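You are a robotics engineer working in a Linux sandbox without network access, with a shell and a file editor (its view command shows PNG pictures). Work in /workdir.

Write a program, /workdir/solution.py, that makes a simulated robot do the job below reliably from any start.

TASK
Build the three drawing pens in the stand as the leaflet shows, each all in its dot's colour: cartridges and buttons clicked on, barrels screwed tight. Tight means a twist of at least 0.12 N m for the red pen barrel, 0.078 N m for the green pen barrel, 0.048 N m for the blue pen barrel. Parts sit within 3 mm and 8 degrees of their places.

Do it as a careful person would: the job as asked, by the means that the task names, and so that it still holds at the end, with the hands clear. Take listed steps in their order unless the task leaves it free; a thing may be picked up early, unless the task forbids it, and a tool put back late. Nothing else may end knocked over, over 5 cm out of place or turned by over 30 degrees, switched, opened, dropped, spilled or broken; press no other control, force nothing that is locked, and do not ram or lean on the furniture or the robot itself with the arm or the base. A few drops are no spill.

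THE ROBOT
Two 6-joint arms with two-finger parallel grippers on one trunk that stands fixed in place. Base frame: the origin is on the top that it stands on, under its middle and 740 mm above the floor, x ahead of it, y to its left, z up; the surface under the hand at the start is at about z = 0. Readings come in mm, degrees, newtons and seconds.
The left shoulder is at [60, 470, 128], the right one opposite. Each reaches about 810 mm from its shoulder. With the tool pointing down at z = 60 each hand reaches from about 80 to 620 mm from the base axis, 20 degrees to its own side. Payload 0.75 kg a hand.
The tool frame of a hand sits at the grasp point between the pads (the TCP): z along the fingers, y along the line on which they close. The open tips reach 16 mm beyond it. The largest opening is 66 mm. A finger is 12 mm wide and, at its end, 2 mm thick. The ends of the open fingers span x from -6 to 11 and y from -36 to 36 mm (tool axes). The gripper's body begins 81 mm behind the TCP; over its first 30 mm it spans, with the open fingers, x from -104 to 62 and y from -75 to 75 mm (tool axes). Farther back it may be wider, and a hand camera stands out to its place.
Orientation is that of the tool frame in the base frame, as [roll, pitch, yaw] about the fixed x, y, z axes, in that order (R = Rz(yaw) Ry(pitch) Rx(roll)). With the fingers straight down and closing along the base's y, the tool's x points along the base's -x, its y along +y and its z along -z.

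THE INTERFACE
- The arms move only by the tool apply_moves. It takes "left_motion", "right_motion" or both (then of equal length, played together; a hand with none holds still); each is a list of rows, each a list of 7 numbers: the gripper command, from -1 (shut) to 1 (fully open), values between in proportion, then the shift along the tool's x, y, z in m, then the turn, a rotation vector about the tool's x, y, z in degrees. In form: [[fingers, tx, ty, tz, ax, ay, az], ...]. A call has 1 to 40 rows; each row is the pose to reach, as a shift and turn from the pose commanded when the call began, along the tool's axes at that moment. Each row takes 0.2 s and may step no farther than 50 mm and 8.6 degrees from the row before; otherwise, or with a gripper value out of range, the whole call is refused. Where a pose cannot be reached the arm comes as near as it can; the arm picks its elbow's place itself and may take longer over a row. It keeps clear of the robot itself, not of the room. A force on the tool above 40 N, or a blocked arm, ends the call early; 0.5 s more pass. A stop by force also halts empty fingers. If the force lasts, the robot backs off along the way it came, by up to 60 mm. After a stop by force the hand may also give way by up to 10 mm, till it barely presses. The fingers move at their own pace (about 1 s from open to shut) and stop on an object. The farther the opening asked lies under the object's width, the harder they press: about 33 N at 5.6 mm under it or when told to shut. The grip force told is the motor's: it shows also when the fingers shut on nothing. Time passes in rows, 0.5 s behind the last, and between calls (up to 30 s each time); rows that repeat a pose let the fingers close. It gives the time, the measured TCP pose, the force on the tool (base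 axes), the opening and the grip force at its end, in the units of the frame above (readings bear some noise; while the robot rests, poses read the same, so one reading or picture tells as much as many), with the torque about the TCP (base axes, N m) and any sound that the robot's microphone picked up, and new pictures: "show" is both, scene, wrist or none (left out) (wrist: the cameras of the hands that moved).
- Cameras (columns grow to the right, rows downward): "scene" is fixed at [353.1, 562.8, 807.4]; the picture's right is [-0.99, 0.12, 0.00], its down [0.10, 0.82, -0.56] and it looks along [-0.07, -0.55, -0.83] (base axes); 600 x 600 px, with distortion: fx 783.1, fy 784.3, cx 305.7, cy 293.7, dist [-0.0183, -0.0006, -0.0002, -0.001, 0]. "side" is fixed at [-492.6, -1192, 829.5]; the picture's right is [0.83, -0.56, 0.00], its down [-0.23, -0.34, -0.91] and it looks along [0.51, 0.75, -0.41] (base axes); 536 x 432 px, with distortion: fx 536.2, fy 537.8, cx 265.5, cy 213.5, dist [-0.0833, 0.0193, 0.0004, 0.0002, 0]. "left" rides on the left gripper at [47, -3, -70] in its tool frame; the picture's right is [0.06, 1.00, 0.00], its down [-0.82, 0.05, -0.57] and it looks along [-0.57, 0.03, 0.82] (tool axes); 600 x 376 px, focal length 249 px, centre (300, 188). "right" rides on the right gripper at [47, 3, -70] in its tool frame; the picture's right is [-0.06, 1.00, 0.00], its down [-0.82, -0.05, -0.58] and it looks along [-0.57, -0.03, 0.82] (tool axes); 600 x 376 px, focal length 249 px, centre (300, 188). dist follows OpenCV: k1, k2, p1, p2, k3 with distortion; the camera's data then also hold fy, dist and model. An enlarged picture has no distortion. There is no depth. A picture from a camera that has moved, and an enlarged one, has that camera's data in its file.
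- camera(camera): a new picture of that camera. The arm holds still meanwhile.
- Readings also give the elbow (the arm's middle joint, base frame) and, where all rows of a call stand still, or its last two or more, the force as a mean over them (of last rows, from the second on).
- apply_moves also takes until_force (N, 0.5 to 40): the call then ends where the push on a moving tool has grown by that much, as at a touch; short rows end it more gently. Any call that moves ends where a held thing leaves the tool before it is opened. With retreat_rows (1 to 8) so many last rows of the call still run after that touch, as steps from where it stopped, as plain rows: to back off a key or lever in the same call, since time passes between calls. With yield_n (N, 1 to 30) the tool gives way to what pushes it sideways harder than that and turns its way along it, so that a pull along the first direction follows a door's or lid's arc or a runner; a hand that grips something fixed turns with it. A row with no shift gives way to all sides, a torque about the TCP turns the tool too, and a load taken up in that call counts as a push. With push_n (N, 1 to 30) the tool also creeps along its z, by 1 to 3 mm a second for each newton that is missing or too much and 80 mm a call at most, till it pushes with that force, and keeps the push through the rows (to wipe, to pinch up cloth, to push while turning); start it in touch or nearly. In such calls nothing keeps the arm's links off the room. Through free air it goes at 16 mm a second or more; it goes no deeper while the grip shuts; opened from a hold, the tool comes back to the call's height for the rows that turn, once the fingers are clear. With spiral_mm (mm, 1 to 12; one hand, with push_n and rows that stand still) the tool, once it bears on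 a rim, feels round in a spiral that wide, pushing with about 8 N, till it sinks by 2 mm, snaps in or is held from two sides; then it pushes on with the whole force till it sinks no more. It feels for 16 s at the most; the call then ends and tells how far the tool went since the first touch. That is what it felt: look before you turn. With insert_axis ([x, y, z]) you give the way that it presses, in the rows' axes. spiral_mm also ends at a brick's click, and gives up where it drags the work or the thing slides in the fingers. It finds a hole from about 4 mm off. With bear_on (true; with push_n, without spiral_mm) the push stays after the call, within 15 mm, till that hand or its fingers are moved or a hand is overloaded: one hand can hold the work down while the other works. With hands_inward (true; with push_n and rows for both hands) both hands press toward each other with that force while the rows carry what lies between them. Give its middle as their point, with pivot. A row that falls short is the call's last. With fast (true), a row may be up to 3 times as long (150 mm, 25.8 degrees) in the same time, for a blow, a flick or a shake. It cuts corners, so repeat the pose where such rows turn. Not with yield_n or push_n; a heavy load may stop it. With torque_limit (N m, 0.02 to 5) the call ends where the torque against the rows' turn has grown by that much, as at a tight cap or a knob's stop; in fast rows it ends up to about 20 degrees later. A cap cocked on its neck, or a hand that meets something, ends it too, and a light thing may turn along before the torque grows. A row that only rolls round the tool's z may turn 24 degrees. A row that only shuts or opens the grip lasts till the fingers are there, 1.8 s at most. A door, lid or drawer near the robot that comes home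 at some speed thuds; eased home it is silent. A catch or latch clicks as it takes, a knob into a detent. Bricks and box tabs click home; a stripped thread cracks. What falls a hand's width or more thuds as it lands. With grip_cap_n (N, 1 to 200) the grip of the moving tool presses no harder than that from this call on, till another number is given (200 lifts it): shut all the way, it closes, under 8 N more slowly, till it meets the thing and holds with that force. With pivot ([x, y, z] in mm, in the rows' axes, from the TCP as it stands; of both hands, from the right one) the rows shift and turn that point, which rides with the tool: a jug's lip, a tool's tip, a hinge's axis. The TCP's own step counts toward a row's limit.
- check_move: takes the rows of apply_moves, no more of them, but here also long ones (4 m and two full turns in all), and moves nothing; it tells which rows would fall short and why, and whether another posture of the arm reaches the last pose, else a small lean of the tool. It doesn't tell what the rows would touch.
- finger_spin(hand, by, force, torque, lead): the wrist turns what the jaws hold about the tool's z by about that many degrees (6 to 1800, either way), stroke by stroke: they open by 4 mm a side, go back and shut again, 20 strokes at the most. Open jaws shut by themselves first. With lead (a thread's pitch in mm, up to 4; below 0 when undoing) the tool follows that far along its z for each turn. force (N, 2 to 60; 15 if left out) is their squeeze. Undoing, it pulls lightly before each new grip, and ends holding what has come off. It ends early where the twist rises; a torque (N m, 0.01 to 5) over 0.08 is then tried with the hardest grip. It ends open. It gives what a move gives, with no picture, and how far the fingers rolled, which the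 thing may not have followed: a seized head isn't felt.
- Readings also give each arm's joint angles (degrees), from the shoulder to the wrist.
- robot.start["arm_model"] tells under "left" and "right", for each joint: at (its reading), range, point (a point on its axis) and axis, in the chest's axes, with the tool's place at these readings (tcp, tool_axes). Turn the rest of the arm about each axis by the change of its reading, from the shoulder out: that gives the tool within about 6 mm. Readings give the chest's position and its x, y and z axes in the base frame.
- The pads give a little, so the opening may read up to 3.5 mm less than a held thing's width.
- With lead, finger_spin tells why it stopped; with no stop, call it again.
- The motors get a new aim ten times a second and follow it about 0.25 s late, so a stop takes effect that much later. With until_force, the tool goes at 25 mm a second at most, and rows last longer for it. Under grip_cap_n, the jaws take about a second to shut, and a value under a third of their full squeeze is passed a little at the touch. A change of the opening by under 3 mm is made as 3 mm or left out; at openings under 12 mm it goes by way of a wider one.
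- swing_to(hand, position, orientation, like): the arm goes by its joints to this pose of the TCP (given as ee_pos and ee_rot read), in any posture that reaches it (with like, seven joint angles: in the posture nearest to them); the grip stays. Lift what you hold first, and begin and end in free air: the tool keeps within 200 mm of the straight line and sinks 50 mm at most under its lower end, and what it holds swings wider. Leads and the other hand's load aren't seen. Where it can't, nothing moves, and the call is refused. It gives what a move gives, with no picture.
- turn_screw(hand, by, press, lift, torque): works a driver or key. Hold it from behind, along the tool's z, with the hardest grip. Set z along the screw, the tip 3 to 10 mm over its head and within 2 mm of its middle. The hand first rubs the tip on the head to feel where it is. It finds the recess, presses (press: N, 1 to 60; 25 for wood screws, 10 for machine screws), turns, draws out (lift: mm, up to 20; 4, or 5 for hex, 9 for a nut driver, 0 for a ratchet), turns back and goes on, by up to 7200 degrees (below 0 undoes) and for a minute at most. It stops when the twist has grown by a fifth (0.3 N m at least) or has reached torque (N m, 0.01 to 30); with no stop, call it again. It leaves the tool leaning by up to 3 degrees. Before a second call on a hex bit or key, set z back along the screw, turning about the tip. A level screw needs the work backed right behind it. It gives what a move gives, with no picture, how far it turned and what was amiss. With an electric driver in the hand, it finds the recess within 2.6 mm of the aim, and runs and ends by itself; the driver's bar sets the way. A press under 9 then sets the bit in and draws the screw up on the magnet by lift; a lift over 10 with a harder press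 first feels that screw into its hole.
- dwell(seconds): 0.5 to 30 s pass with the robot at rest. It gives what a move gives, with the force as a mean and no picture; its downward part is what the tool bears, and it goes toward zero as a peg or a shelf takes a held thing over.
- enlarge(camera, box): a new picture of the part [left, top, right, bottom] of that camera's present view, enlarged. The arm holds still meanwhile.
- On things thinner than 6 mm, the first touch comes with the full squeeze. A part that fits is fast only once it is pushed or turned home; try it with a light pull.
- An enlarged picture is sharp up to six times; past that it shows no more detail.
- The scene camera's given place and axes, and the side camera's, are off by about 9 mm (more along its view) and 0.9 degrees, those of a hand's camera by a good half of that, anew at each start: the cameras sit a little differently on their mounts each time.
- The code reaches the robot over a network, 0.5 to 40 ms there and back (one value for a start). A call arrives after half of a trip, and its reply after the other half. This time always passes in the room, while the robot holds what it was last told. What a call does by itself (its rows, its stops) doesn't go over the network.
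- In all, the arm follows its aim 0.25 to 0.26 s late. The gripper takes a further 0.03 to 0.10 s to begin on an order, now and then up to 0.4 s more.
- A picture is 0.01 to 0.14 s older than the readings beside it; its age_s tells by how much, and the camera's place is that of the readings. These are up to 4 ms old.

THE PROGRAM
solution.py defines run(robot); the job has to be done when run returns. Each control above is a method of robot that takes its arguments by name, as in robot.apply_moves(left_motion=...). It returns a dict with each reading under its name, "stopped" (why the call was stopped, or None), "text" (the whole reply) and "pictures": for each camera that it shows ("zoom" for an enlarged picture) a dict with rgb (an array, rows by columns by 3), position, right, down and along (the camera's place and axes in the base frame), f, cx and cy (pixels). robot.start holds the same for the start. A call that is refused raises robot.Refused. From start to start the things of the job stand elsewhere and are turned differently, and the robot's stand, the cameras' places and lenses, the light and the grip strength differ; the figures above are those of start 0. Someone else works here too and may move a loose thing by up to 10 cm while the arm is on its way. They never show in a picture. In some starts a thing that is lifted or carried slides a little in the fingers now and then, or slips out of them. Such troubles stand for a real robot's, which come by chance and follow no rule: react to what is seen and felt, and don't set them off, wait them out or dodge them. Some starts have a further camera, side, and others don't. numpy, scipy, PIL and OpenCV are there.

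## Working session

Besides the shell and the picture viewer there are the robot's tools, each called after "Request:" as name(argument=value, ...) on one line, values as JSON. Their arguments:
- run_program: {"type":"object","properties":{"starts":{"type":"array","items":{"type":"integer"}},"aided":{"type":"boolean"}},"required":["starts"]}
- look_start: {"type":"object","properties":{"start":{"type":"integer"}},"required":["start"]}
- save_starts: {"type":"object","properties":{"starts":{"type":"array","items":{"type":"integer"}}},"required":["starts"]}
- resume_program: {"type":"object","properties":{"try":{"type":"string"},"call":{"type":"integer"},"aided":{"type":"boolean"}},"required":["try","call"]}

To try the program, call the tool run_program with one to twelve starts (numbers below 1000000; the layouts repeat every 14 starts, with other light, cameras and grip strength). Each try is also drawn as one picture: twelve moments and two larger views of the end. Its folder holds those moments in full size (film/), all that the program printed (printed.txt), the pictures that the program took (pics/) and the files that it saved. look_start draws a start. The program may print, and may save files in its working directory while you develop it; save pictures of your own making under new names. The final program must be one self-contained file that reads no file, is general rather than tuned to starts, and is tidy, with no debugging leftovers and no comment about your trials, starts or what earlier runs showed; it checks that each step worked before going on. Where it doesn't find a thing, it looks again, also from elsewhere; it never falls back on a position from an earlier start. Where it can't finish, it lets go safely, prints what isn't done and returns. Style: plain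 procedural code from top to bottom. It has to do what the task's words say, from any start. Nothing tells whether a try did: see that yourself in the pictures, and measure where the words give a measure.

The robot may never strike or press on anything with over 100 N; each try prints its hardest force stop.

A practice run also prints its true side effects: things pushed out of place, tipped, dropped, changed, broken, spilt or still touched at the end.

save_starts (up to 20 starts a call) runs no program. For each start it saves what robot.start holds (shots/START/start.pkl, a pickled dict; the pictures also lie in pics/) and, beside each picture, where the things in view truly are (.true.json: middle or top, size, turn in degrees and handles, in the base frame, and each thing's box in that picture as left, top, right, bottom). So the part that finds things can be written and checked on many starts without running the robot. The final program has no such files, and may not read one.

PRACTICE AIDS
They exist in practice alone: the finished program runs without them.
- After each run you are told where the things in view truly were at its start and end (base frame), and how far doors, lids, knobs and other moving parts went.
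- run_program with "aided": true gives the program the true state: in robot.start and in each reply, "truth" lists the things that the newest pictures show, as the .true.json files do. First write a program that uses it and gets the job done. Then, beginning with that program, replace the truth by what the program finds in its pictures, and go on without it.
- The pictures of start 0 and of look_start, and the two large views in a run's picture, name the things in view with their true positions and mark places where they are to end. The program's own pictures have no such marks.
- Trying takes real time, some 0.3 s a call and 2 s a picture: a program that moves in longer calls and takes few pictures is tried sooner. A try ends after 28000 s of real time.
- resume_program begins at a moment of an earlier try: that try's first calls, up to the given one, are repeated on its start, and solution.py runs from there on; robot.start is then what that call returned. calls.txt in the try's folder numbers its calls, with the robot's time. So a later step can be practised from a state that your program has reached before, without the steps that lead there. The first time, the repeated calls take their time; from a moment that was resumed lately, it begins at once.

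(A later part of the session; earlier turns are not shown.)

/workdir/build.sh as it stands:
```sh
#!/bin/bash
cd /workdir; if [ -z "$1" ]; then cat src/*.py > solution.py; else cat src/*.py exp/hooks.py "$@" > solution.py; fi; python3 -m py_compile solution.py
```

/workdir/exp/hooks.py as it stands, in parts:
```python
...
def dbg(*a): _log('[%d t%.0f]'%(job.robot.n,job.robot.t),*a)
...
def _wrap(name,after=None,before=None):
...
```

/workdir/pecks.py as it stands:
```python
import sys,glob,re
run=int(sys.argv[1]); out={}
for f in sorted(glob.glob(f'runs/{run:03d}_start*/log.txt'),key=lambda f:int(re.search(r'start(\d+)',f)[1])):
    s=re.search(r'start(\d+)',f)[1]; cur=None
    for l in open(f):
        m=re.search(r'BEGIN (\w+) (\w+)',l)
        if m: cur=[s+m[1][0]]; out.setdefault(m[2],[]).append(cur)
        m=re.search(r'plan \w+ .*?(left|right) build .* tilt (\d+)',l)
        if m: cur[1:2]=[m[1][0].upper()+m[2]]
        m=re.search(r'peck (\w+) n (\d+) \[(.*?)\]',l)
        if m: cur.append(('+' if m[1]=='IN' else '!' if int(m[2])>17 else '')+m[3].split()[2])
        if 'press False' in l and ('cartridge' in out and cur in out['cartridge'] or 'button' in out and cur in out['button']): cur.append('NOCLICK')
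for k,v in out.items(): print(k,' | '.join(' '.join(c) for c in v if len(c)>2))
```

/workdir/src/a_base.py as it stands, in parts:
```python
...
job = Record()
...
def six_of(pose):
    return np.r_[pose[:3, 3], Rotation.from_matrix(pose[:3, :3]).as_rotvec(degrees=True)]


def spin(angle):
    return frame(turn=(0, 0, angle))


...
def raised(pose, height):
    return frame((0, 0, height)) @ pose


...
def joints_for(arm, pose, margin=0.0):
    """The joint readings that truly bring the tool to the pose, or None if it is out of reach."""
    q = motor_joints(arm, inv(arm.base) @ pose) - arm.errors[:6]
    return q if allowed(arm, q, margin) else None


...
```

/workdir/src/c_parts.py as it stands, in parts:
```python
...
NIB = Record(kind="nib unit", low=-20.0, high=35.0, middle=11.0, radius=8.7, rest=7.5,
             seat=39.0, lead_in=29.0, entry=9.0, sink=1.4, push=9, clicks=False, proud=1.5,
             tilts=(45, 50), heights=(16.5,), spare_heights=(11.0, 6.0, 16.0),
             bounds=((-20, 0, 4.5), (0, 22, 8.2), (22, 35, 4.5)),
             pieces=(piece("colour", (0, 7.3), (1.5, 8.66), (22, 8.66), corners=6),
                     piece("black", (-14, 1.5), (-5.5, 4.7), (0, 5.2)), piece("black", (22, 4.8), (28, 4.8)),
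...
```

```bash
cd /workdir && python3 pecks.py 033 | tail -20; cat > exp/askew.py <<'E'

_fin=finish
def finish(part):
    if part.shape is NIB: _fin(part)
_pick=pick_up; _seen=set()
def pick_up(part,plan):
    if plan.kind=='build' and part.name not in _seen:
        _seen.add(part.name); e={'red':22,'green':-24,'blue':26}[part.colour]*(1 if job.robot.start['pictures']['scene']['position'][0]%2<1 else -1)
        _pick(part,plan); dbg('PLACE ERROR',e); plan.place=plan.place@spin(e)
        if joints_for(plan.arm,raised(plan.place,45)@plan.grip,-3) is None: plan.place=plan.place@spin(-e)
    else: _pick(part,plan)
_wrap('handy_turn',lambda r,t,arm,place: dbg('  handy',np.round(six_of(inv(place)@r))))
E
```

```text
nib 28g L45 +1.9 | 28b L45 7.7 +6.8 | 28r L45 +5.5 | 30r L50 +3.6 | 30g L45 +4. | 30b R50 +4.4 | 31g L45 +3.7 | 31b L45 +2.6 | 31r L45 +4.8 | 33b R45 +4.3 | 33r L45 +2.8 | 33g L45 +2.2 | 36g L45 +2.9 | 36b L45 +7.3 | 36r L45 +4.6 | 37b R45 +3.5 | 37r L45 +6.8 | 37g L50 +6.9 | 38r L45 +6.9 | 38g L45 +3.9 | 38r L50 +6.2 | 38b L45 +6.5 | 40r L45 +7. | 40b R50 +6.5 | 40g L45 +0.4
cartridge 28r L0 +4.9 | 28g L0 7.4 +5.7 | 28b R15 +5.8 | 30r L0 +5.3 | 30g L0 6.1 +5. | 30b L30 +4.9 | 31r L0 +4.9 | 31g L0 +5.1 | 31b L30 +5. | 33r L0 +5.3 | 33g L0 +4.9 | 36g L0 +5. | 36b L0 +5.7 | 36r L45 +3.9 | 37r L0 +5.2 | 37g L0 +5.2 | 37b R0 +5. | 38g L0 +4.7 | 38b L15 +5.9 | 38r L0 +5.1 | 40g L0 +5.1 | 40b L15 7.6 +5.8 | 40r L0 +5.1
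barrel 28r R45 +46.6 | 28b R15 +48.5 | 28g R30 +50.8 | 30r R45 +49.4 | 30g R30 +49.9 | 30b R15 +48.1 | 31r R45 +50. | 31b R15 +48.4 | 31g L15 +51.1 | 33r R30 +47. | 33g R30 51.8 +50.4 | 36g R45 +50.9 | 36b R30 +48.2 | 36r L45 +48.4 | 37r R45 53. +49.4 | 37b R15 +48.2 | 37g R30 +46.4 | 38r R45 +48.2 | 38g R30 +45.7 | 40r R45 53.4 +51.5 | 40g R30 +47.7 | 40b R15 +48.3
button 28g R30 +2.1 | 28b R15 +2.3 | 30r R45 +1.3 | 30b R15 +3.9 | 30g R30 +1.3 | 31g R30 +1.5 | 31b R15 +2.2 | 31r L15 +1.8 | 33r R30 +1.3 | 33g L0 +1. | 36g L0 +0.8 | 36b R45 +2.5 | 37g R30 +1.2 | 37b R15 +1.7 | 37r R45 6.9 7.5 +1.5 | 38r R45 +1.6 | 40g L0 +1.2 | 40b R15 +1.3 | 40r R30 +2.8
```

```bash
cd /workdir && cat > exp/askew.py <<'E'

_line_up=line_up; _seen=set()
def line_up(arm,place):
    r=_line_up(arm,place); part=arm.held[0]
    if r is not None and part.shape is NIB and part.name not in _seen:
        _seen.add(part.name); e={'red':24,'green':-26,'blue':28}[part.colour]*(1 if job.robot.start['pictures']['scene']['position'][0]%2<1 else -1)
        dbg('PLACE ERROR',e); r=r@spin(e)
    return r
E
echo "_wrap('handy_turn',lambda r,t,arm,place: dbg('  handy',np.round(six_of(inv(place)@r))))" >> exp/hooks.py; ./build.sh exp/askew.py; tail -c 900 solution.py
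```

```text
is NIB or part_below(part).done):
            attempt(finish, part)
    for arm in job.arms: attempt(park, arm)
    print([part.name for part in job.parts.values() if not part.done])
_wrap('settle',lambda r,t,arm,goal,*a,**k: (not r or job.robot.n-_n0[0]>5) and dbg('  settle',r,job.robot.n-_n0[0],np.round(tool_pose(arm)[:3,3]-goal[:3,3],1),np.round(six_of(inv(goal)@tool_pose(arm))[3:],1)),lambda *a,**k:_n0.__setitem__(0,job.robot.n))
_wrap('handy_turn',lambda r,t,arm,place: dbg('  handy',np.round(six_of(inv(place)@r))))

_line_up=line_up; _seen=set()
def line_up(arm,place):
    r=_line_up(arm,place); part=arm.held[0]
    if r is not None and part.shape is NIB and part.name not in _seen:
        _seen.add(part.name); e={'red':24,'green':-26,'blue':28}[part.colour]*(1 if job.robot.start['pictures']['scene']['position'][0]%2<1 else -1)
        dbg('PLACE ERROR',e); r=r@spin(e)
    return r
```

Request:
run_program(starts=[54,55,56,57,59,60,61,62,63,64,65,72], aided=true)

```text
start 54: the program ran to its end; ended at 1581 s after 833 calls; force stops 0; side effects: none; picture: runs/037_start54/film.png
truly, at the start (base frame, mm): red nib unit middle [490.0, 245.0, 20.0], turned 179.0 degrees; green nib unit middle [439.0, 18.0, 20.0], turned -167.0 degrees; blue nib unit middle [272.0, 64.0, 20.0], turned -41.0 degrees; red ink cartridge middle [395.0, 210.0, 40.0], turned -90.0 degrees; red pen barrel middle [395.0, -130.0, 55.0], turned -90.0 degrees; red end button middle [447.0, -295.0, 20.0], turned -47.0 degrees; green ink cartridge middle [395.0, 320.0, 40.0], turned -90.0 degrees; green pen barrel middle [395.0, -185.0, 55.0], turned -90.0 degrees; green end button middle [439.0, 108.0, 20.0], turned 3.0 degrees; blue ink cartridge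 middle [395.0, 265.0, 40.0], turned -90.0 degrees; blue pen barrel middle [395.0, -240.0, 55.0], turned -90.0 degrees; blue end button middle [477.0, -200.0, 20.0], turned 103.0 degrees; pen stand middle [345.0, 40.0, 30.0], turned -90.0 degrees
truly, at the end (base frame, mm): red nib unit middle [352.0, 100.0, 47.0], turned -93.0 degrees; green nib unit middle [352.0, 40.0, 47.0], turned -93.0 degrees; blue nib unit middle [352.0, -20.0, 47.0], turned -32.0 degrees; red ink cartridge middle [352.0, 100.0, 92.0], turned -105.0 degrees; red pen barrel middle [352.0, 100.0, 100.0], turned 177.0 degrees; red end button middle [352.0, 100.0, 141.0], turned 93.0 degrees; green ink cartridge middle [352.0, 40.0, 91.0], turned -123.0 degrees; green pen barrel middle [352.0, 40.0, 100.0], turned 27.0 degrees; green end button middle [352.0, 40.0, 141.0], turned 93.0 degrees; blue ink cartridge middle [352.0, -20.0, 91.0], turned 19.0 degrees; blue pen barrel middle [352.0, -20.0, 100.0], turned 34.0 degrees; blue end button middle [352.0, -20.0, 141.0], turned -176.0 degrees
All three pens are built.

start 55: the program ran to its end; ended at 1645 s after 820 calls; force stops 0; side effects: none; picture: runs/037_start55/film.png
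truly, at the start (base frame, mm): red nib unit middle [377.0, 169.0, 20.0], turned -31.0 degrees; green nib unit middle [278.0, -96.0, 20.0], turned -131.0 degrees; blue nib unit middle [205.0, 300.0, 20.0], turned 123.0 degrees; red ink cartridge middle [345.0, 210.0, 40.0], turned -90.0 degrees; red pen barrel middle [345.0, -130.0, 55.0], turned -90.0 degrees; red end button middle [147.0, -249.0, 20.0], turned 15.0 degrees; green ink cartridge middle [345.0, 320.0, 40.0], turned -90.0 degrees; green pen barrel middle [345.0, -185.0, 55.0], turned -90.0 degrees; green end button middle [403.0, -122.0, 20.0], turned -43.0 degrees; blue ink cartridge middle [345.0, 265.0, 40.0], turned -90.0 degrees; blue pen barrel middle [345.0, -240.0, 55.0], turned -90.0 degrees; blue end button middle [250.0, -283.0, 20.0], turned -65.0 degrees; pen stand middle [295.0, 40.0, 30.0], turned -90.0 degrees
truly, at the end (base frame, mm): red nib unit middle [303.0, 100.0, 47.0], turned -153.0 degrees; green nib unit middle [303.0, 40.0, 47.0], turned -153.0 degrees; blue nib unit middle [303.0, -20.0, 47.0], turned 28.0 degrees; red ink cartridge middle [303.0, 100.0, 91.0], turned -102.0 degrees; red pen barrel middle [303.0, 100.0, 100.0], turned 143.0 degrees; red end button middle [303.0, 100.0, 141.0], turned 165.0 degrees; green ink cartridge middle [303.0, 40.0, 91.0], turned -123.0 degrees; green pen barrel middle [303.0, 40.0, 100.0], turned 77.0 degrees; green end button middle [303.0, 40.0, 141.0], turned 108.0 degrees; blue ink cartridge middle [303.0, -20.0, 91.0], turned 127.0 degrees; blue pen barrel middle [303.0, -20.0, 100.0], turned 137.0 degrees; blue end button middle [303.0, -20.0, 141.0], turned -23.0 degrees
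All three pens are built.

start 56: the program ran to its end; ended at 1658 s after 908 calls; force stops 0; side effects: none; picture: runs/037_start56/film.png
truly, at the start (base frame, mm): red nib unit middle [450.0, 75.0, 20.0], turned 11.0 degrees; green nib unit middle [465.0, 19.0, 20.0], turned 137.0 degrees; blue nib unit middle [239.0, 184.0, 20.0], turned 83.0 degrees; red ink cartridge middle [395.0, 210.0, 40.0], turned -90.0 degrees; red pen barrel middle [395.0, -130.0, 55.0], turned -90.0 degrees; red end button middle [470.0, -221.0, 20.0], turned 113.0 degrees; green ink cartridge middle [395.0, 320.0, 40.0], turned -90.0 degrees; green pen barrel middle [395.0, -185.0, 55.0], turned -90.0 degrees; green end button middle [395.0, -101.0, 20.0], turned 107.0 degrees; blue ink cartridge middle [395.0, 265.0, 40.0], turned -90.0 degrees; blue pen barrel middle [395.0, -240.0, 55.0], turned -90.0 degrees; blue end button middle [432.0, -294.0, 20.0], turned 47.0 degrees; pen stand middle [345.0, 40.0, 30.0], turned -90.0 degrees; pen parts board middle [345.0, 40.0, 19.0], turned -90.0 degrees
truly, at the end (base frame, mm): red nib unit middle [353.0, 100.0, 47.0], turned -92.0 degrees; green nib unit middle [353.0, 41.0, 47.0], turned 27.0 degrees; blue nib unit middle [353.0, -19.0, 47.0], turned -32.0 degrees; red ink cartridge middle [353.0, 100.0, 91.0], turned -102.0 degrees; red pen barrel middle [353.0, 100.0, 100.0], turned 179.0 degrees; red end button middle [353.0, 100.0, 141.0], turned 54.0 degrees; green ink cartridge middle [353.0, 41.0, 91.0], turned -123.0 degrees; green pen barrel middle [353.0, 41.0, 100.0], turned 33.0 degrees; green end button middle [353.0, 41.0, 141.0], turned 68.0 degrees; blue ink cartridge middle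 [353.0, -19.0, 91.0], turned 17.0 degrees; blue pen barrel middle [353.0, -19.0, 100.0], turned 57.0 degrees; blue end button middle [353.0, -19.0, 141.0], turned 178.0 degrees
All three pens are built.

start 57: the program ran to its end; ended at 1726 s after 931 calls; force stops 0; side effects: none; picture: runs/037_start57/film.png
truly, at the start (base frame, mm): red nib unit middle [389.0, 254.0, 20.0], turned -163.0 degrees; green nib unit middle [424.0, 36.0, 20.0], turned -122.0 degrees; blue nib unit middle [337.0, 396.0, 8.0], turned -124.0 degrees; red ink cartridge middle [345.0, 210.0, 40.0], turned -90.0 degrees; red pen barrel middle [345.0, -130.0, 55.0], turned -90.0 degrees; red end button middle [387.0, -243.0, 20.0], turned 93.0 degrees; green ink cartridge middle [345.0, 320.0, 40.0], turned -90.0 degrees; green pen barrel middle [345.0, -185.0, 55.0], turned -90.0 degrees; green end button middle [366.0, -34.0, 20.0], turned 45.0 degrees; blue ink cartridge middle [345.0, 265.0, 40.0], turned -90.0 degrees; blue pen barrel middle [345.0, -240.0, 55.0], turned -90.0 degrees; blue end button middle [205.0, -112.0, 20.0], turned 12.0 degrees
truly, at the end (base frame, mm): red nib unit middle [303.0, 100.0, 47.0], turned -150.0 degrees; green nib unit middle [303.0, 40.0, 47.0], turned 28.0 degrees; blue nib unit middle [303.0, -20.0, 47.0], turned 147.0 degrees; red ink cartridge middle [303.0, 100.0, 91.0], turned -111.0 degrees; red pen barrel middle [303.0, 100.0, 100.0], turned 157.0 degrees; red end button middle [303.0, 100.0, 141.0], turned -104.0 degrees; green ink cartridge middle [303.0, 40.0, 91.0], turned -122.0 degrees; green pen barrel middle [303.0, 40.0, 100.0], turned 93.0 degrees; green end button middle [303.0, 40.0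, 141.0], turned -64.0 degrees; blue ink cartridge middle [303.0, -20.0, 91.0], turned 125.0 degrees; blue pen barrel middle [303.0, -20.0, 100.0], turned 126.0 degrees; blue end button middle [303.0, -20.0, 141.0], turned -58.0 degrees
All three pens are built.

start 59: the program ran to its end; ended at 1539 s after 788 calls; force stops 0; side effects: none; picture: runs/037_start59/film.png
truly, at the start (base frame, mm): red nib unit middle [416.0, 100.0, 20.0], turned 135.0 degrees; green nib unit middle [339.0, 174.0, 20.0], turned 11.0 degrees; blue nib unit middle [222.0, 320.0, 20.0], turned 57.0 degrees; red ink cartridge middle [395.0, 210.0, 40.0], turned -90.0 degrees; red pen barrel middle [395.0, -130.0, 55.0], turned -90.0 degrees; red end button middle [413.0, -286.0, 20.0], turned 52.0 degrees; green ink cartridge middle [395.0, 320.0, 40.0], turned -90.0 degrees; green pen barrel middle [395.0, -185.0, 55.0], turned -90.0 degrees; green end button middle [337.0, -171.0, 20.0], turned -13.0 degrees; blue ink cartridge middle [395.0, 265.0, 40.0], turned -90.0 degrees; blue pen barrel middle [395.0, -240.0, 55.0], turned -90.0 degrees; blue end button middle [237.0, -260.0, 20.0], turned -31.0 degrees; pen stand middle [345.0, 40.0, 30.0], turned -90.0 degrees; pen parts board middle [345.0, 40.0, 19.0], turned -90.0 degrees; drawing pen set leaflet middle [619.0, 15.0, 133.0], turned -90.0 degrees
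truly, at the end (base frame, mm): red nib unit middle [352.0, 101.0, 47.0], turned 27.0 degrees; green nib unit middle [352.0, 41.0, 47.0], turned 30.0 degrees; blue nib unit middle [352.0, -19.0, 47.0], turned -33.0 degrees; red ink cartridge middle [353.0, 101.0, 91.0], turned -102.0 degrees; red pen barrel middle [352.0, 101.0, 100.0], turned -152.0 degrees; red end button middle [352.0, 101.0, 141.0], turned 3.0 degrees; green ink cartridge middle [352.0, 41.0, 91.0], turned -121.0 degrees; green pen barrel middle [352.0, 41.0, 100.0], turned -165.0 degrees; green end button middle [352.0, 41.0, 141.0], turned -124.0 degrees; blue ink cartridge middle [352.0, -19.0, 91.0], turned 115.0 degrees; blue pen barrel middle [352.0, -19.0, 100.0], turned 147.0 degrees; blue end button middle [352.0, -19.0, 141.0], turned -142.0 degrees
All three pens are built.

start 60: the program ran to its end; ended at 1632 s after 857 calls; force stops 0; side effects: none; picture: runs/037_start60/film.png
truly, at the start (base frame, mm): red nib unit middle [350.0, 223.0, 20.0], turned -5.0 degrees; green nib unit middle [424.0, 237.0, 20.0], turned -105.0 degrees; blue nib unit middle [363.0, 330.0, 20.0], turned 47.0 degrees; red ink cartridge middle [395.0, 210.0, 40.0], turned -90.0 degrees; red pen barrel middle [395.0, -130.0, 55.0], turned -90.0 degrees; red end button middle [236.0, -217.0, 20.0], turned 10.0 degrees; green ink cartridge middle [395.0, 320.0, 40.0], turned -90.0 degrees; green pen barrel middle [395.0, -185.0, 55.0], turned -90.0 degrees; green end button middle [412.0, 71.0, 20.0], turned 78.0 degrees; blue ink cartridge middle [395.0, 265.0, 40.0], turned -90.0 degrees; blue pen barrel middle [395.0, -240.0, 55.0], turned -90.0 degrees; blue end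 button middle [412.0, -289.0, 20.0], turned 96.0 degrees; pen stand middle [345.0, 40.0, 30.0], turned -90.0 degrees; pen parts board middle [345.0, 40.0, 19.0], turned -90.0 degrees
truly, at the end (base frame, mm): red nib unit middle [353.0, 100.0, 47.0], turned -92.0 degrees; green nib unit middle [353.0, 40.0, 47.0], turned -153.0 degrees; blue nib unit middle [352.0, -20.0, 47.0], turned 28.0 degrees; red ink cartridge middle [353.0, 100.0, 91.0], turned -102.0 degrees; red pen barrel middle [353.0, 100.0, 100.0], turned 172.0 degrees; red end button middle [353.0, 100.0, 141.0], turned 151.0 degrees; green ink cartridge middle [353.0, 40.0, 91.0], turned -123.0 degrees; green pen barrel middle [353.0, 40.0, 100.0], turned 32.0 degrees; green end button middle [353.0, 40.0, 141.0], turned 118.0 degrees; blue ink cartridge middle [352.0, -20.0, 91.0], turned 18.0 degrees; blue pen barrel middle [352.0, -20.0, 100.0], turned 58.0 degrees; blue end button middle [352.0, -20.0, 141.0], turned -113.0 degrees
All three pens are built.

start 61: the program ran to its end; ended at 1604 s after 858 calls; force stops 0; side effects: none; picture: runs/037_start61/film.png
truly, at the start (base frame, mm): red nib unit middle [388.0, 34.0, 20.0], turned -1.0 degrees; green nib unit middle [286.0, 217.0, 20.0], turned -142.0 degrees; blue nib unit middle [233.0, 356.0, 20.0], turned 148.0 degrees; red ink cartridge middle [345.0, 210.0, 40.0], turned -90.0 degrees; red pen barrel middle [345.0, -130.0, 55.0], turned -90.0 degrees; red end button middle [430.0, -255.0, 20.0], turned -173.0 degrees; green ink cartridge middle [345.0, 320.0, 40.0], turned -90.0 degrees; green pen barrel middle [345.0, -185.0, 55.0], turned -90.0 degrees; green end button middle [294.0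, 166.0, 20.0], turned -116.0 degrees; blue ink cartridge middle [345.0, 265.0, 40.0], turned -90.0 degrees; blue pen barrel middle [345.0, -240.0, 55.0], turned -90.0 degrees; blue end button middle [397.0, -198.0, 20.0], turned -90.0 degrees; pen stand middle [295.0, 40.0, 30.0], turned -90.0 degrees; pen parts board middle [295.0, 40.0, 19.0], turned -90.0 degrees; drawing pen set leaflet middle [567.0, 60.0, 133.0], turned -91.0 degrees
truly, at the end (base frame, mm): red nib unit middle [303.0, 100.0, 47.0], turned 90.0 degrees; green nib unit middle [303.0, 40.0, 47.0], turned 27.0 degrees; blue nib unit middle [302.0, -20.0, 47.0], turned -33.0 degrees; red ink cartridge middle [303.0, 100.0, 91.0], turned -111.0 degrees; red pen barrel middle [303.0, 100.0, 100.0], turned 166.0 degrees; red end button middle [303.0, 100.0, 141.0], turned -52.0 degrees; green ink cartridge middle [303.0, 40.0, 91.0], turned -123.0 degrees; green pen barrel middle [303.0, 40.0, 100.0], turned -2.0 degrees; green end button middle [303.0, 40.0, 141.0], turned 123.0 degrees; blue ink cartridge middle [302.0, -20.0, 91.0], turned 135.0 degrees; blue pen barrel middle [302.0, -20.0, 100.0], turned 36.0 degrees; blue end button middle [302.0, -20.0, 141.0], turned 50.0 degrees
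All three pens are built.

start 62: the program ran to its end; ended at 1571 s after 847 calls; force stops 0; side effects: none; picture: runs/037_start62/film.png
truly, at the start (base frame, mm): red nib unit middle [369.0, 179.0, 20.0], turned -32.0 degrees; green nib unit middle [305.0, 162.0, 26.0], turned 60.0 degrees; blue nib unit middle [218.0, 338.0, 20.0], turned -47.0 degrees; red ink cartridge middle [395.0, 210.0, 40.0], turned -90.0 degrees; red pen barrel middle [395.0, -130.0, 55.0], turned -90.0 degrees; red end button middle [422.0, -197.0, 20.0], turned -174.0 degrees; green ink cartridge middle [395.0, 320.0, 40.0], turned -90.0 degrees; green pen barrel middle [395.0, -185.0, 55.0], turned -90.0 degrees; green end button middle [464.0, -16.0, 20.0], turned 88.0 degrees; blue ink cartridge middle [395.0, 265.0, 40.0], turned -90.0 degrees; blue pen barrel middle [395.0, -240.0, 55.0], turned -90.0 degrees; blue end button middle [197.0, -26.0, 20.0], turned 155.0 degrees; pen stand middle [345.0, 40.0, 30.0], turned -90.0 degrees; pen parts board middle [345.0, 40.0, 19.0], turned -90.0 degrees
truly, at the end (base frame, mm): red nib unit middle [353.0, 100.0, 47.0], turned -153.0 degrees; green nib unit middle [353.0, 40.0, 47.0], turned 28.0 degrees; blue nib unit middle [353.0, -20.0, 47.0], turned -151.0 degrees; red ink cartridge middle [353.0, 100.0, 91.0], turned -127.0 degrees; red pen barrel middle [353.0, 100.0, 100.0], turned -143.0 degrees; red end button middle [353.0, 100.0, 141.0], turned 76.0 degrees; green ink cartridge middle [353.0, 40.0, 91.0], turned -140.0 degrees; green pen barrel middle [353.0, 40.0, 100.0], turned -166.0 degrees; green end button middle [353.0, 40.0, 141.0], turned 98.0 degrees; blue ink cartridge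 middle [353.0, -20.0, 91.0], turned 29.0 degrees; blue pen barrel middle [353.0, -20.0, 100.0], turned 168.0 degrees; blue end button middle [353.0, -20.0, 141.0], turned 17.0 degrees
All three pens are built.

start 63: the program ran to its end; ended at 1707 s after 875 calls; force stops 0; side effects: none; picture: runs/037_start63/film.png
truly, at the start (base frame, mm): red nib unit middle [369.0, 263.0, 20.0], turned 113.0 degrees; green nib unit middle [357.0, 168.0, 20.0], turned -49.0 degrees; blue nib unit middle [222.0, 343.0, 20.0], turned -82.0 degrees; red ink cartridge middle [395.0, 210.0, 40.0], turned -90.0 degrees; red pen barrel middle [395.0, -130.0, 55.0], turned -90.0 degrees; red end button middle [206.0, -113.0, 20.0], turned 179.0 degrees; green ink cartridge middle [395.0, 320.0, 40.0], turned -90.0 degrees; green pen barrel middle [395.0, -185.0, 55.0], turned -90.0 degrees; green end button middle [436.0, 90.0, 20.0], turned -30.0 degrees; blue ink cartridge middle [395.0, 265.0, 40.0], turned -90.0 degrees; blue pen barrel middle [395.0, -240.0, 55.0], turned -90.0 degrees; blue end button middle [202.0, -160.0, 20.0], turned -157.0 degrees
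truly, at the end (base frame, mm): red nib unit middle [353.0, 100.0, 47.0], turned 149.0 degrees; green nib unit middle [353.0, 40.0, 47.0], turned -32.0 degrees; blue nib unit middle [353.0, -20.0, 47.0], turned 27.0 degrees; red ink cartridge middle [353.0, 100.0, 92.0], turned -112.0 degrees; red pen barrel middle [353.0, 100.0, 100.0], turned -148.0 degrees; red end button middle [353.0, 100.0, 141.0], turned -131.0 degrees; green ink cartridge middle [353.0, 40.0, 91.0], turned -122.0 degrees; green pen barrel middle [353.0, 40.0, 100.0], turned 151.0 degrees; green end button middle [353.0, 40.0, 141.0], turned 61.0 degrees; blue ink cartridge middle [353.0, -20.0, 91.0], turned 107.0 degrees; blue pen barrel middle [353.0, -20.0, 100.0], turned 67.0 degrees; blue end button middle [353.0, -20.0, 141.0], turned -34.0 degrees
All three pens are built.

start 64: the program ran to its end; ended at 1534 s after 842 calls; force stops 0; side effects: none; picture: runs/037_start64/film.png
truly, at the start (base frame, mm): red nib unit middle [277.0, 109.0, 20.0], turned -87.0 degrees; green nib unit middle [461.0, 297.0, 20.0], turned -40.0 degrees; blue nib unit middle [196.0, 372.0, 20.0], turned -17.0 degrees; red ink cartridge middle [395.0, 260.0, 40.0], turned -90.0 degrees; red pen barrel middle [395.0, -80.0, 55.0], turned -90.0 degrees; red end button middle [209.0, -150.0, 20.0], turned 63.0 degrees; green ink cartridge middle [395.0, 370.0, 40.0], turned -90.0 degrees; green pen barrel middle [395.0, -135.0, 55.0], turned -90.0 degrees; green end button middle [493.0, 122.0, 20.0], turned 89.0 degrees; blue ink cartridge middle [395.0, 315.0, 40.0], turned -90.0 degrees; blue pen barrel middle [395.0, -190.0, 55.0], turned -90.0 degrees; blue end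 button middle [365.0, -264.0, 7.0], turned 179.0 degrees; pen stand middle [345.0, 90.0, 30.0], turned -90.0 degrees
truly, at the end (base frame, mm): red nib unit middle [353.0, 151.0, 47.0], turned -152.0 degrees; green nib unit middle [353.0, 91.0, 47.0], turned -153.0 degrees; blue nib unit middle [352.0, 31.0, 47.0], turned 27.0 degrees; red ink cartridge middle [353.0, 151.0, 91.0], turned -112.0 degrees; red pen barrel middle [353.0, 151.0, 100.0], turned 6.0 degrees; red end button middle [353.0, 151.0, 141.0], turned -176.0 degrees; green ink cartridge middle [353.0, 91.0, 91.0], turned -124.0 degrees; green pen barrel middle [353.0, 91.0, 100.0], turned -130.0 degrees; green end button middle [353.0, 91.0, 141.0], turned -141.0 degrees; blue ink cartridge middle [352.0, 31.0, 91.0], turned -123.0 degrees; blue pen barrel middle [352.0, 31.0, 100.0], turned -174.0 degrees; blue end button middle [352.0, 31.0, 141.0], turned -85.0 degrees
All three pens are built.

start 65: the program ran to its end; ended at 1651 s after 864 calls; force stops 0; side effects: none; picture: runs/037_start65/film.png
truly, at the start (base frame, mm): red nib unit middle [472.0, 93.0, 20.0], turned -20.0 degrees; green nib unit middle [410.0, 145.0, 20.0], turned -59.0 degrees; blue nib unit middle [256.0, 78.0, 20.0], turned 162.0 degrees; red ink cartridge middle [395.0, 210.0, 40.0], turned -90.0 degrees; red pen barrel middle [395.0, -130.0, 55.0], turned -90.0 degrees; red end button middle [385.0, -296.0, 20.0], turned 77.0 degrees; green ink cartridge middle [395.0, 320.0, 40.0], turned -90.0 degrees; green pen barrel middle [395.0, -185.0, 55.0], turned -90.0 degrees; green end button middle [284.0, -101.0, 20.0], turned 83.0 degrees; blue ink cartridge middle [395.0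, 265.0, 40.0], turned -90.0 degrees; blue pen barrel middle [395.0, -240.0, 55.0], turned -90.0 degrees; blue end button middle [257.0, -228.0, 20.0], turned 161.0 degrees; pen stand middle [345.0, 40.0, 30.0], turned -90.0 degrees; pen parts board middle [345.0, 40.0, 19.0], turned -90.0 degrees
truly, at the end (base frame, mm): red nib unit middle [352.0, 100.0, 47.0], turned -92.0 degrees; green nib unit middle [352.0, 40.0, 47.0], turned -152.0 degrees; blue nib unit middle [352.0, -20.0, 47.0], turned 27.0 degrees; red ink cartridge middle [352.0, 100.0, 91.0], turned -113.0 degrees; red pen barrel middle [352.0, 100.0, 100.0], turned -140.0 degrees; red end button middle [352.0, 100.0, 141.0], turned 7.0 degrees; green ink cartridge middle [352.0, 40.0, 91.0], turned -122.0 degrees; green pen barrel middle [352.0, 40.0, 100.0], turned 29.0 degrees; green end button middle [352.0, 40.0, 141.0], turned -3.0 degrees; blue ink cartridge middle [352.0, -20.0, 91.0], turned 9.0 degrees; blue pen barrel middle [352.0, -20.0, 100.0], turned 32.0 degrees; blue end button middle [352.0, -20.0, 141.0], turned -68.0 degrees
All three pens are built.

start 72: the program ran to its end; ended at 1658 s after 894 calls; force stops 0; side effects: none; picture: runs/037_start72/film.png
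truly, at the start (base frame, mm): red nib unit middle [432.0, 145.0, 20.0], turned -61.0 degrees; green nib unit middle [444.0, -8.0, 20.0], turned -52.0 degrees; blue nib unit middle [358.0, 292.0, 20.0], turned -102.0 degrees; red ink cartridge middle [395.0, 210.0, 40.0], turned -90.0 degrees; red pen barrel middle [395.0, -130.0, 55.0], turned -90.0 degrees; red end button middle [438.0, -284.0, 20.0], turned -98.0 degrees; green ink cartridge middle [395.0, 320.0, 40.0], turned -90.0 degrees; green pen barrel middle [395.0, -185.0, 55.0], turned -90.0 degrees; green end button middle [448.0, -54.0, 20.0], turned -60.0 degrees; blue ink cartridge middle [395.0, 265.0, 40.0], turned -90.0 degrees; blue pen barrel middle [395.0, -240.0, 55.0], turned -90.0 degrees; blue end button middle [349.0, -242.0, 20.0], turned -50.0 degrees; pen stand middle [345.0, 40.0, 30.0], turned -90.0 degrees; pen parts board middle [345.0, 40.0, 19.0], turned -90.0 degrees
truly, at the end (base frame, mm): red nib unit middle [353.0, 100.0, 47.0], turned 27.0 degrees; green nib unit middle [353.0, 40.0, 47.0], turned -153.0 degrees; blue nib unit middle [352.0, -20.0, 47.0], turned 28.0 degrees; red ink cartridge middle [353.0, 100.0, 91.0], turned -103.0 degrees; red pen barrel middle [353.0, 100.0, 100.0], turned -149.0 degrees; red end button middle [353.0, 100.0, 141.0], turned -158.0 degrees; green ink cartridge middle [352.0, 40.0, 91.0], turned -123.0 degrees; green pen barrel middle [353.0, 40.0, 100.0], turned -166.0 degrees; green end button middle [353.0, 40.0, 141.0], turned -80.0 degrees; blue ink cartridge middle [353.0, -20.0, 91.0], turned 107.0 degrees; blue pen barrel middle [352.0, -20.0, 100.0], turned 159.0 degrees; blue end button middle [352.0, -20.0, 141.0],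 turned -150.0 degrees
All three pens are built.
```

```bash
cd /workdir && cat build.sh && ./build.sh && wc -l solution.py && awk 'length>120' solution.py | wc -l && grep -n "hook\|truth\|open(" solution.py | head -20; ls runs | tail -15
```

```text
#!/bin/bash
cd /workdir; if [ -z "$1" ]; then cat src/*.py > solution.py; else cat src/*.py exp/hooks.py "$@" > solution.py; fi; python3 -m py_compile solution.py
1820 solution.py
0
035_start53
036_start44
036_start58
037_start54
037_start55
037_start56
037_start57
037_start59
037_start60
037_start61
037_start62
037_start63
037_start64
037_start65
037_start72
```

```bash
cd /workdir && grep -il "SETBACK\|EXCEPTION" runs/037_start*/log.txt; grep -h "handy\|SETBACK\|EXCEPTION" runs/037_start*/log.txt | cut -c1-170 | head -30; python3 pecks.py 037 | tail -40 | cut -c1-170
```

```text
[122 t305]   handy [ 0. -0.  0.  0.  0. 60.]
[190 t429]   handy [ 0.  0.  0.  0.  0. 60.]
[199 t454]   handy [0. 0. 0. 0. 0. 0.]
[243 t540]   handy [ 0.  0.  0.  0.  0. -0.]
[252 t563]   handy [ 0.  0.  0.  0.  0. -0.]
[111 t325]   handy [0. 0. 0. 0. 0. 0.]
[120 t348]   handy [ 0. -0.  0.  0.  0.  0.]
[180 t461]   handy [  0.   0.   0.   0.   0. 180.]
[190 t490]   handy [0. 0. 0. 0. 0. 0.]
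[257 t615]   handy [ 0. -0.  0.  0.  0. 60.]
[265 t634]   handy [-0. -0.  0.  0.  0.  0.]
[119 t338]   handy [ 0. -0.  0.  0.  0. -0.]
[130 t363]   handy [ 0. -0.  0.  0.  0.  0.]
[191 t470]   handy [  0.   0.   0.   0.   0. 180.]
[201 t501]   handy [0. 0. 0. 0. 0. 0.]
[250 t587]   handy [ 0.  0.  0.  0.  0. -0.]
[259 t610]   handy [ 0.  0.  0.  0.  0. -0.]
[119 t341]   handy [ 0. -0.  0.  0.  0. -0.]
[128 t365]   handy [ 0. -0.  0.  0.  0.  0.]
[198 t488]   handy [ 0.  0.  0.  0.  0. -0.]
[206 t508]   handy [0. 0. 0. 0. 0. 0.]
[257 t601]   handy [ 0.  0.  0.  0.  0. -0.]
[265 t621]   handy [-0. -0.  0.  0.  0.  0.]
[792 t1528]   handy [ 0. -0.  0.  0.  0.  0.]
[120 t353]   handy [ 0.  0.  0.  0.  0. -0.]
[128 t372]   handy [ 0.  0.  0.  0.  0. -0.]
[183 t471]   handy [ 0.  0.  0.  0.  0. -0.]
[193 t493]   handy [0. 0. 0. 0. 0. 0.]
[237 t586]   handy [ 0.  0.  0.  0.  0. -0.]
[246 t609]   handy [ 0.  0.  0.  0.  0. -0.]
nib 54r L45 7.7 8.3 +7.6 | 54g L45 +6.7 | 54b L45 +6.7 | 55r L45 +3.7 | 55g L45 +7.3 | 55b R45 +6.5 | 56r L45 7.8 +6.9 | 56g L45 +3.3 | 56b R50 +7.2 | 57r L45 +4.5 | 57g 
cartridge 54r L0 +4.7 | 54g L0 +5.7 | 54b L15 +5.3 | 55r L0 +4.7 | 55g L0 +5. | 55b L15 +5. | 56r L0 +4.8 | 56g L0 6.6 6.7 6.7 +5.6 | 56b L15 +5.3 | 57r L0 +5. | 57g L0 +
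barrel 54r R45 +49.3 | 54g R30 52.9 +49.5 | 54b R15 +44.3 | 55r R30 +49. | 55g R15 +44.7 | 55b R0 +46.4 | 56r R45 !56.3 +45.4 | 56g R30 52. +50.2 | 56b R15 52.8 54.1 +48.
button 54r R45 5.5 +1. | 54g L0 +0.8 | 54b R15 +2.5 | 55r R30 +1.5 | 55g R15 +1.8 | 55b R0 +1.2 | 56r R45 +1.3 | 56g R30 +1.7 | 56b R15 4.4 5. +2.8 | 57r R30 +1.7 NOCLICK
```

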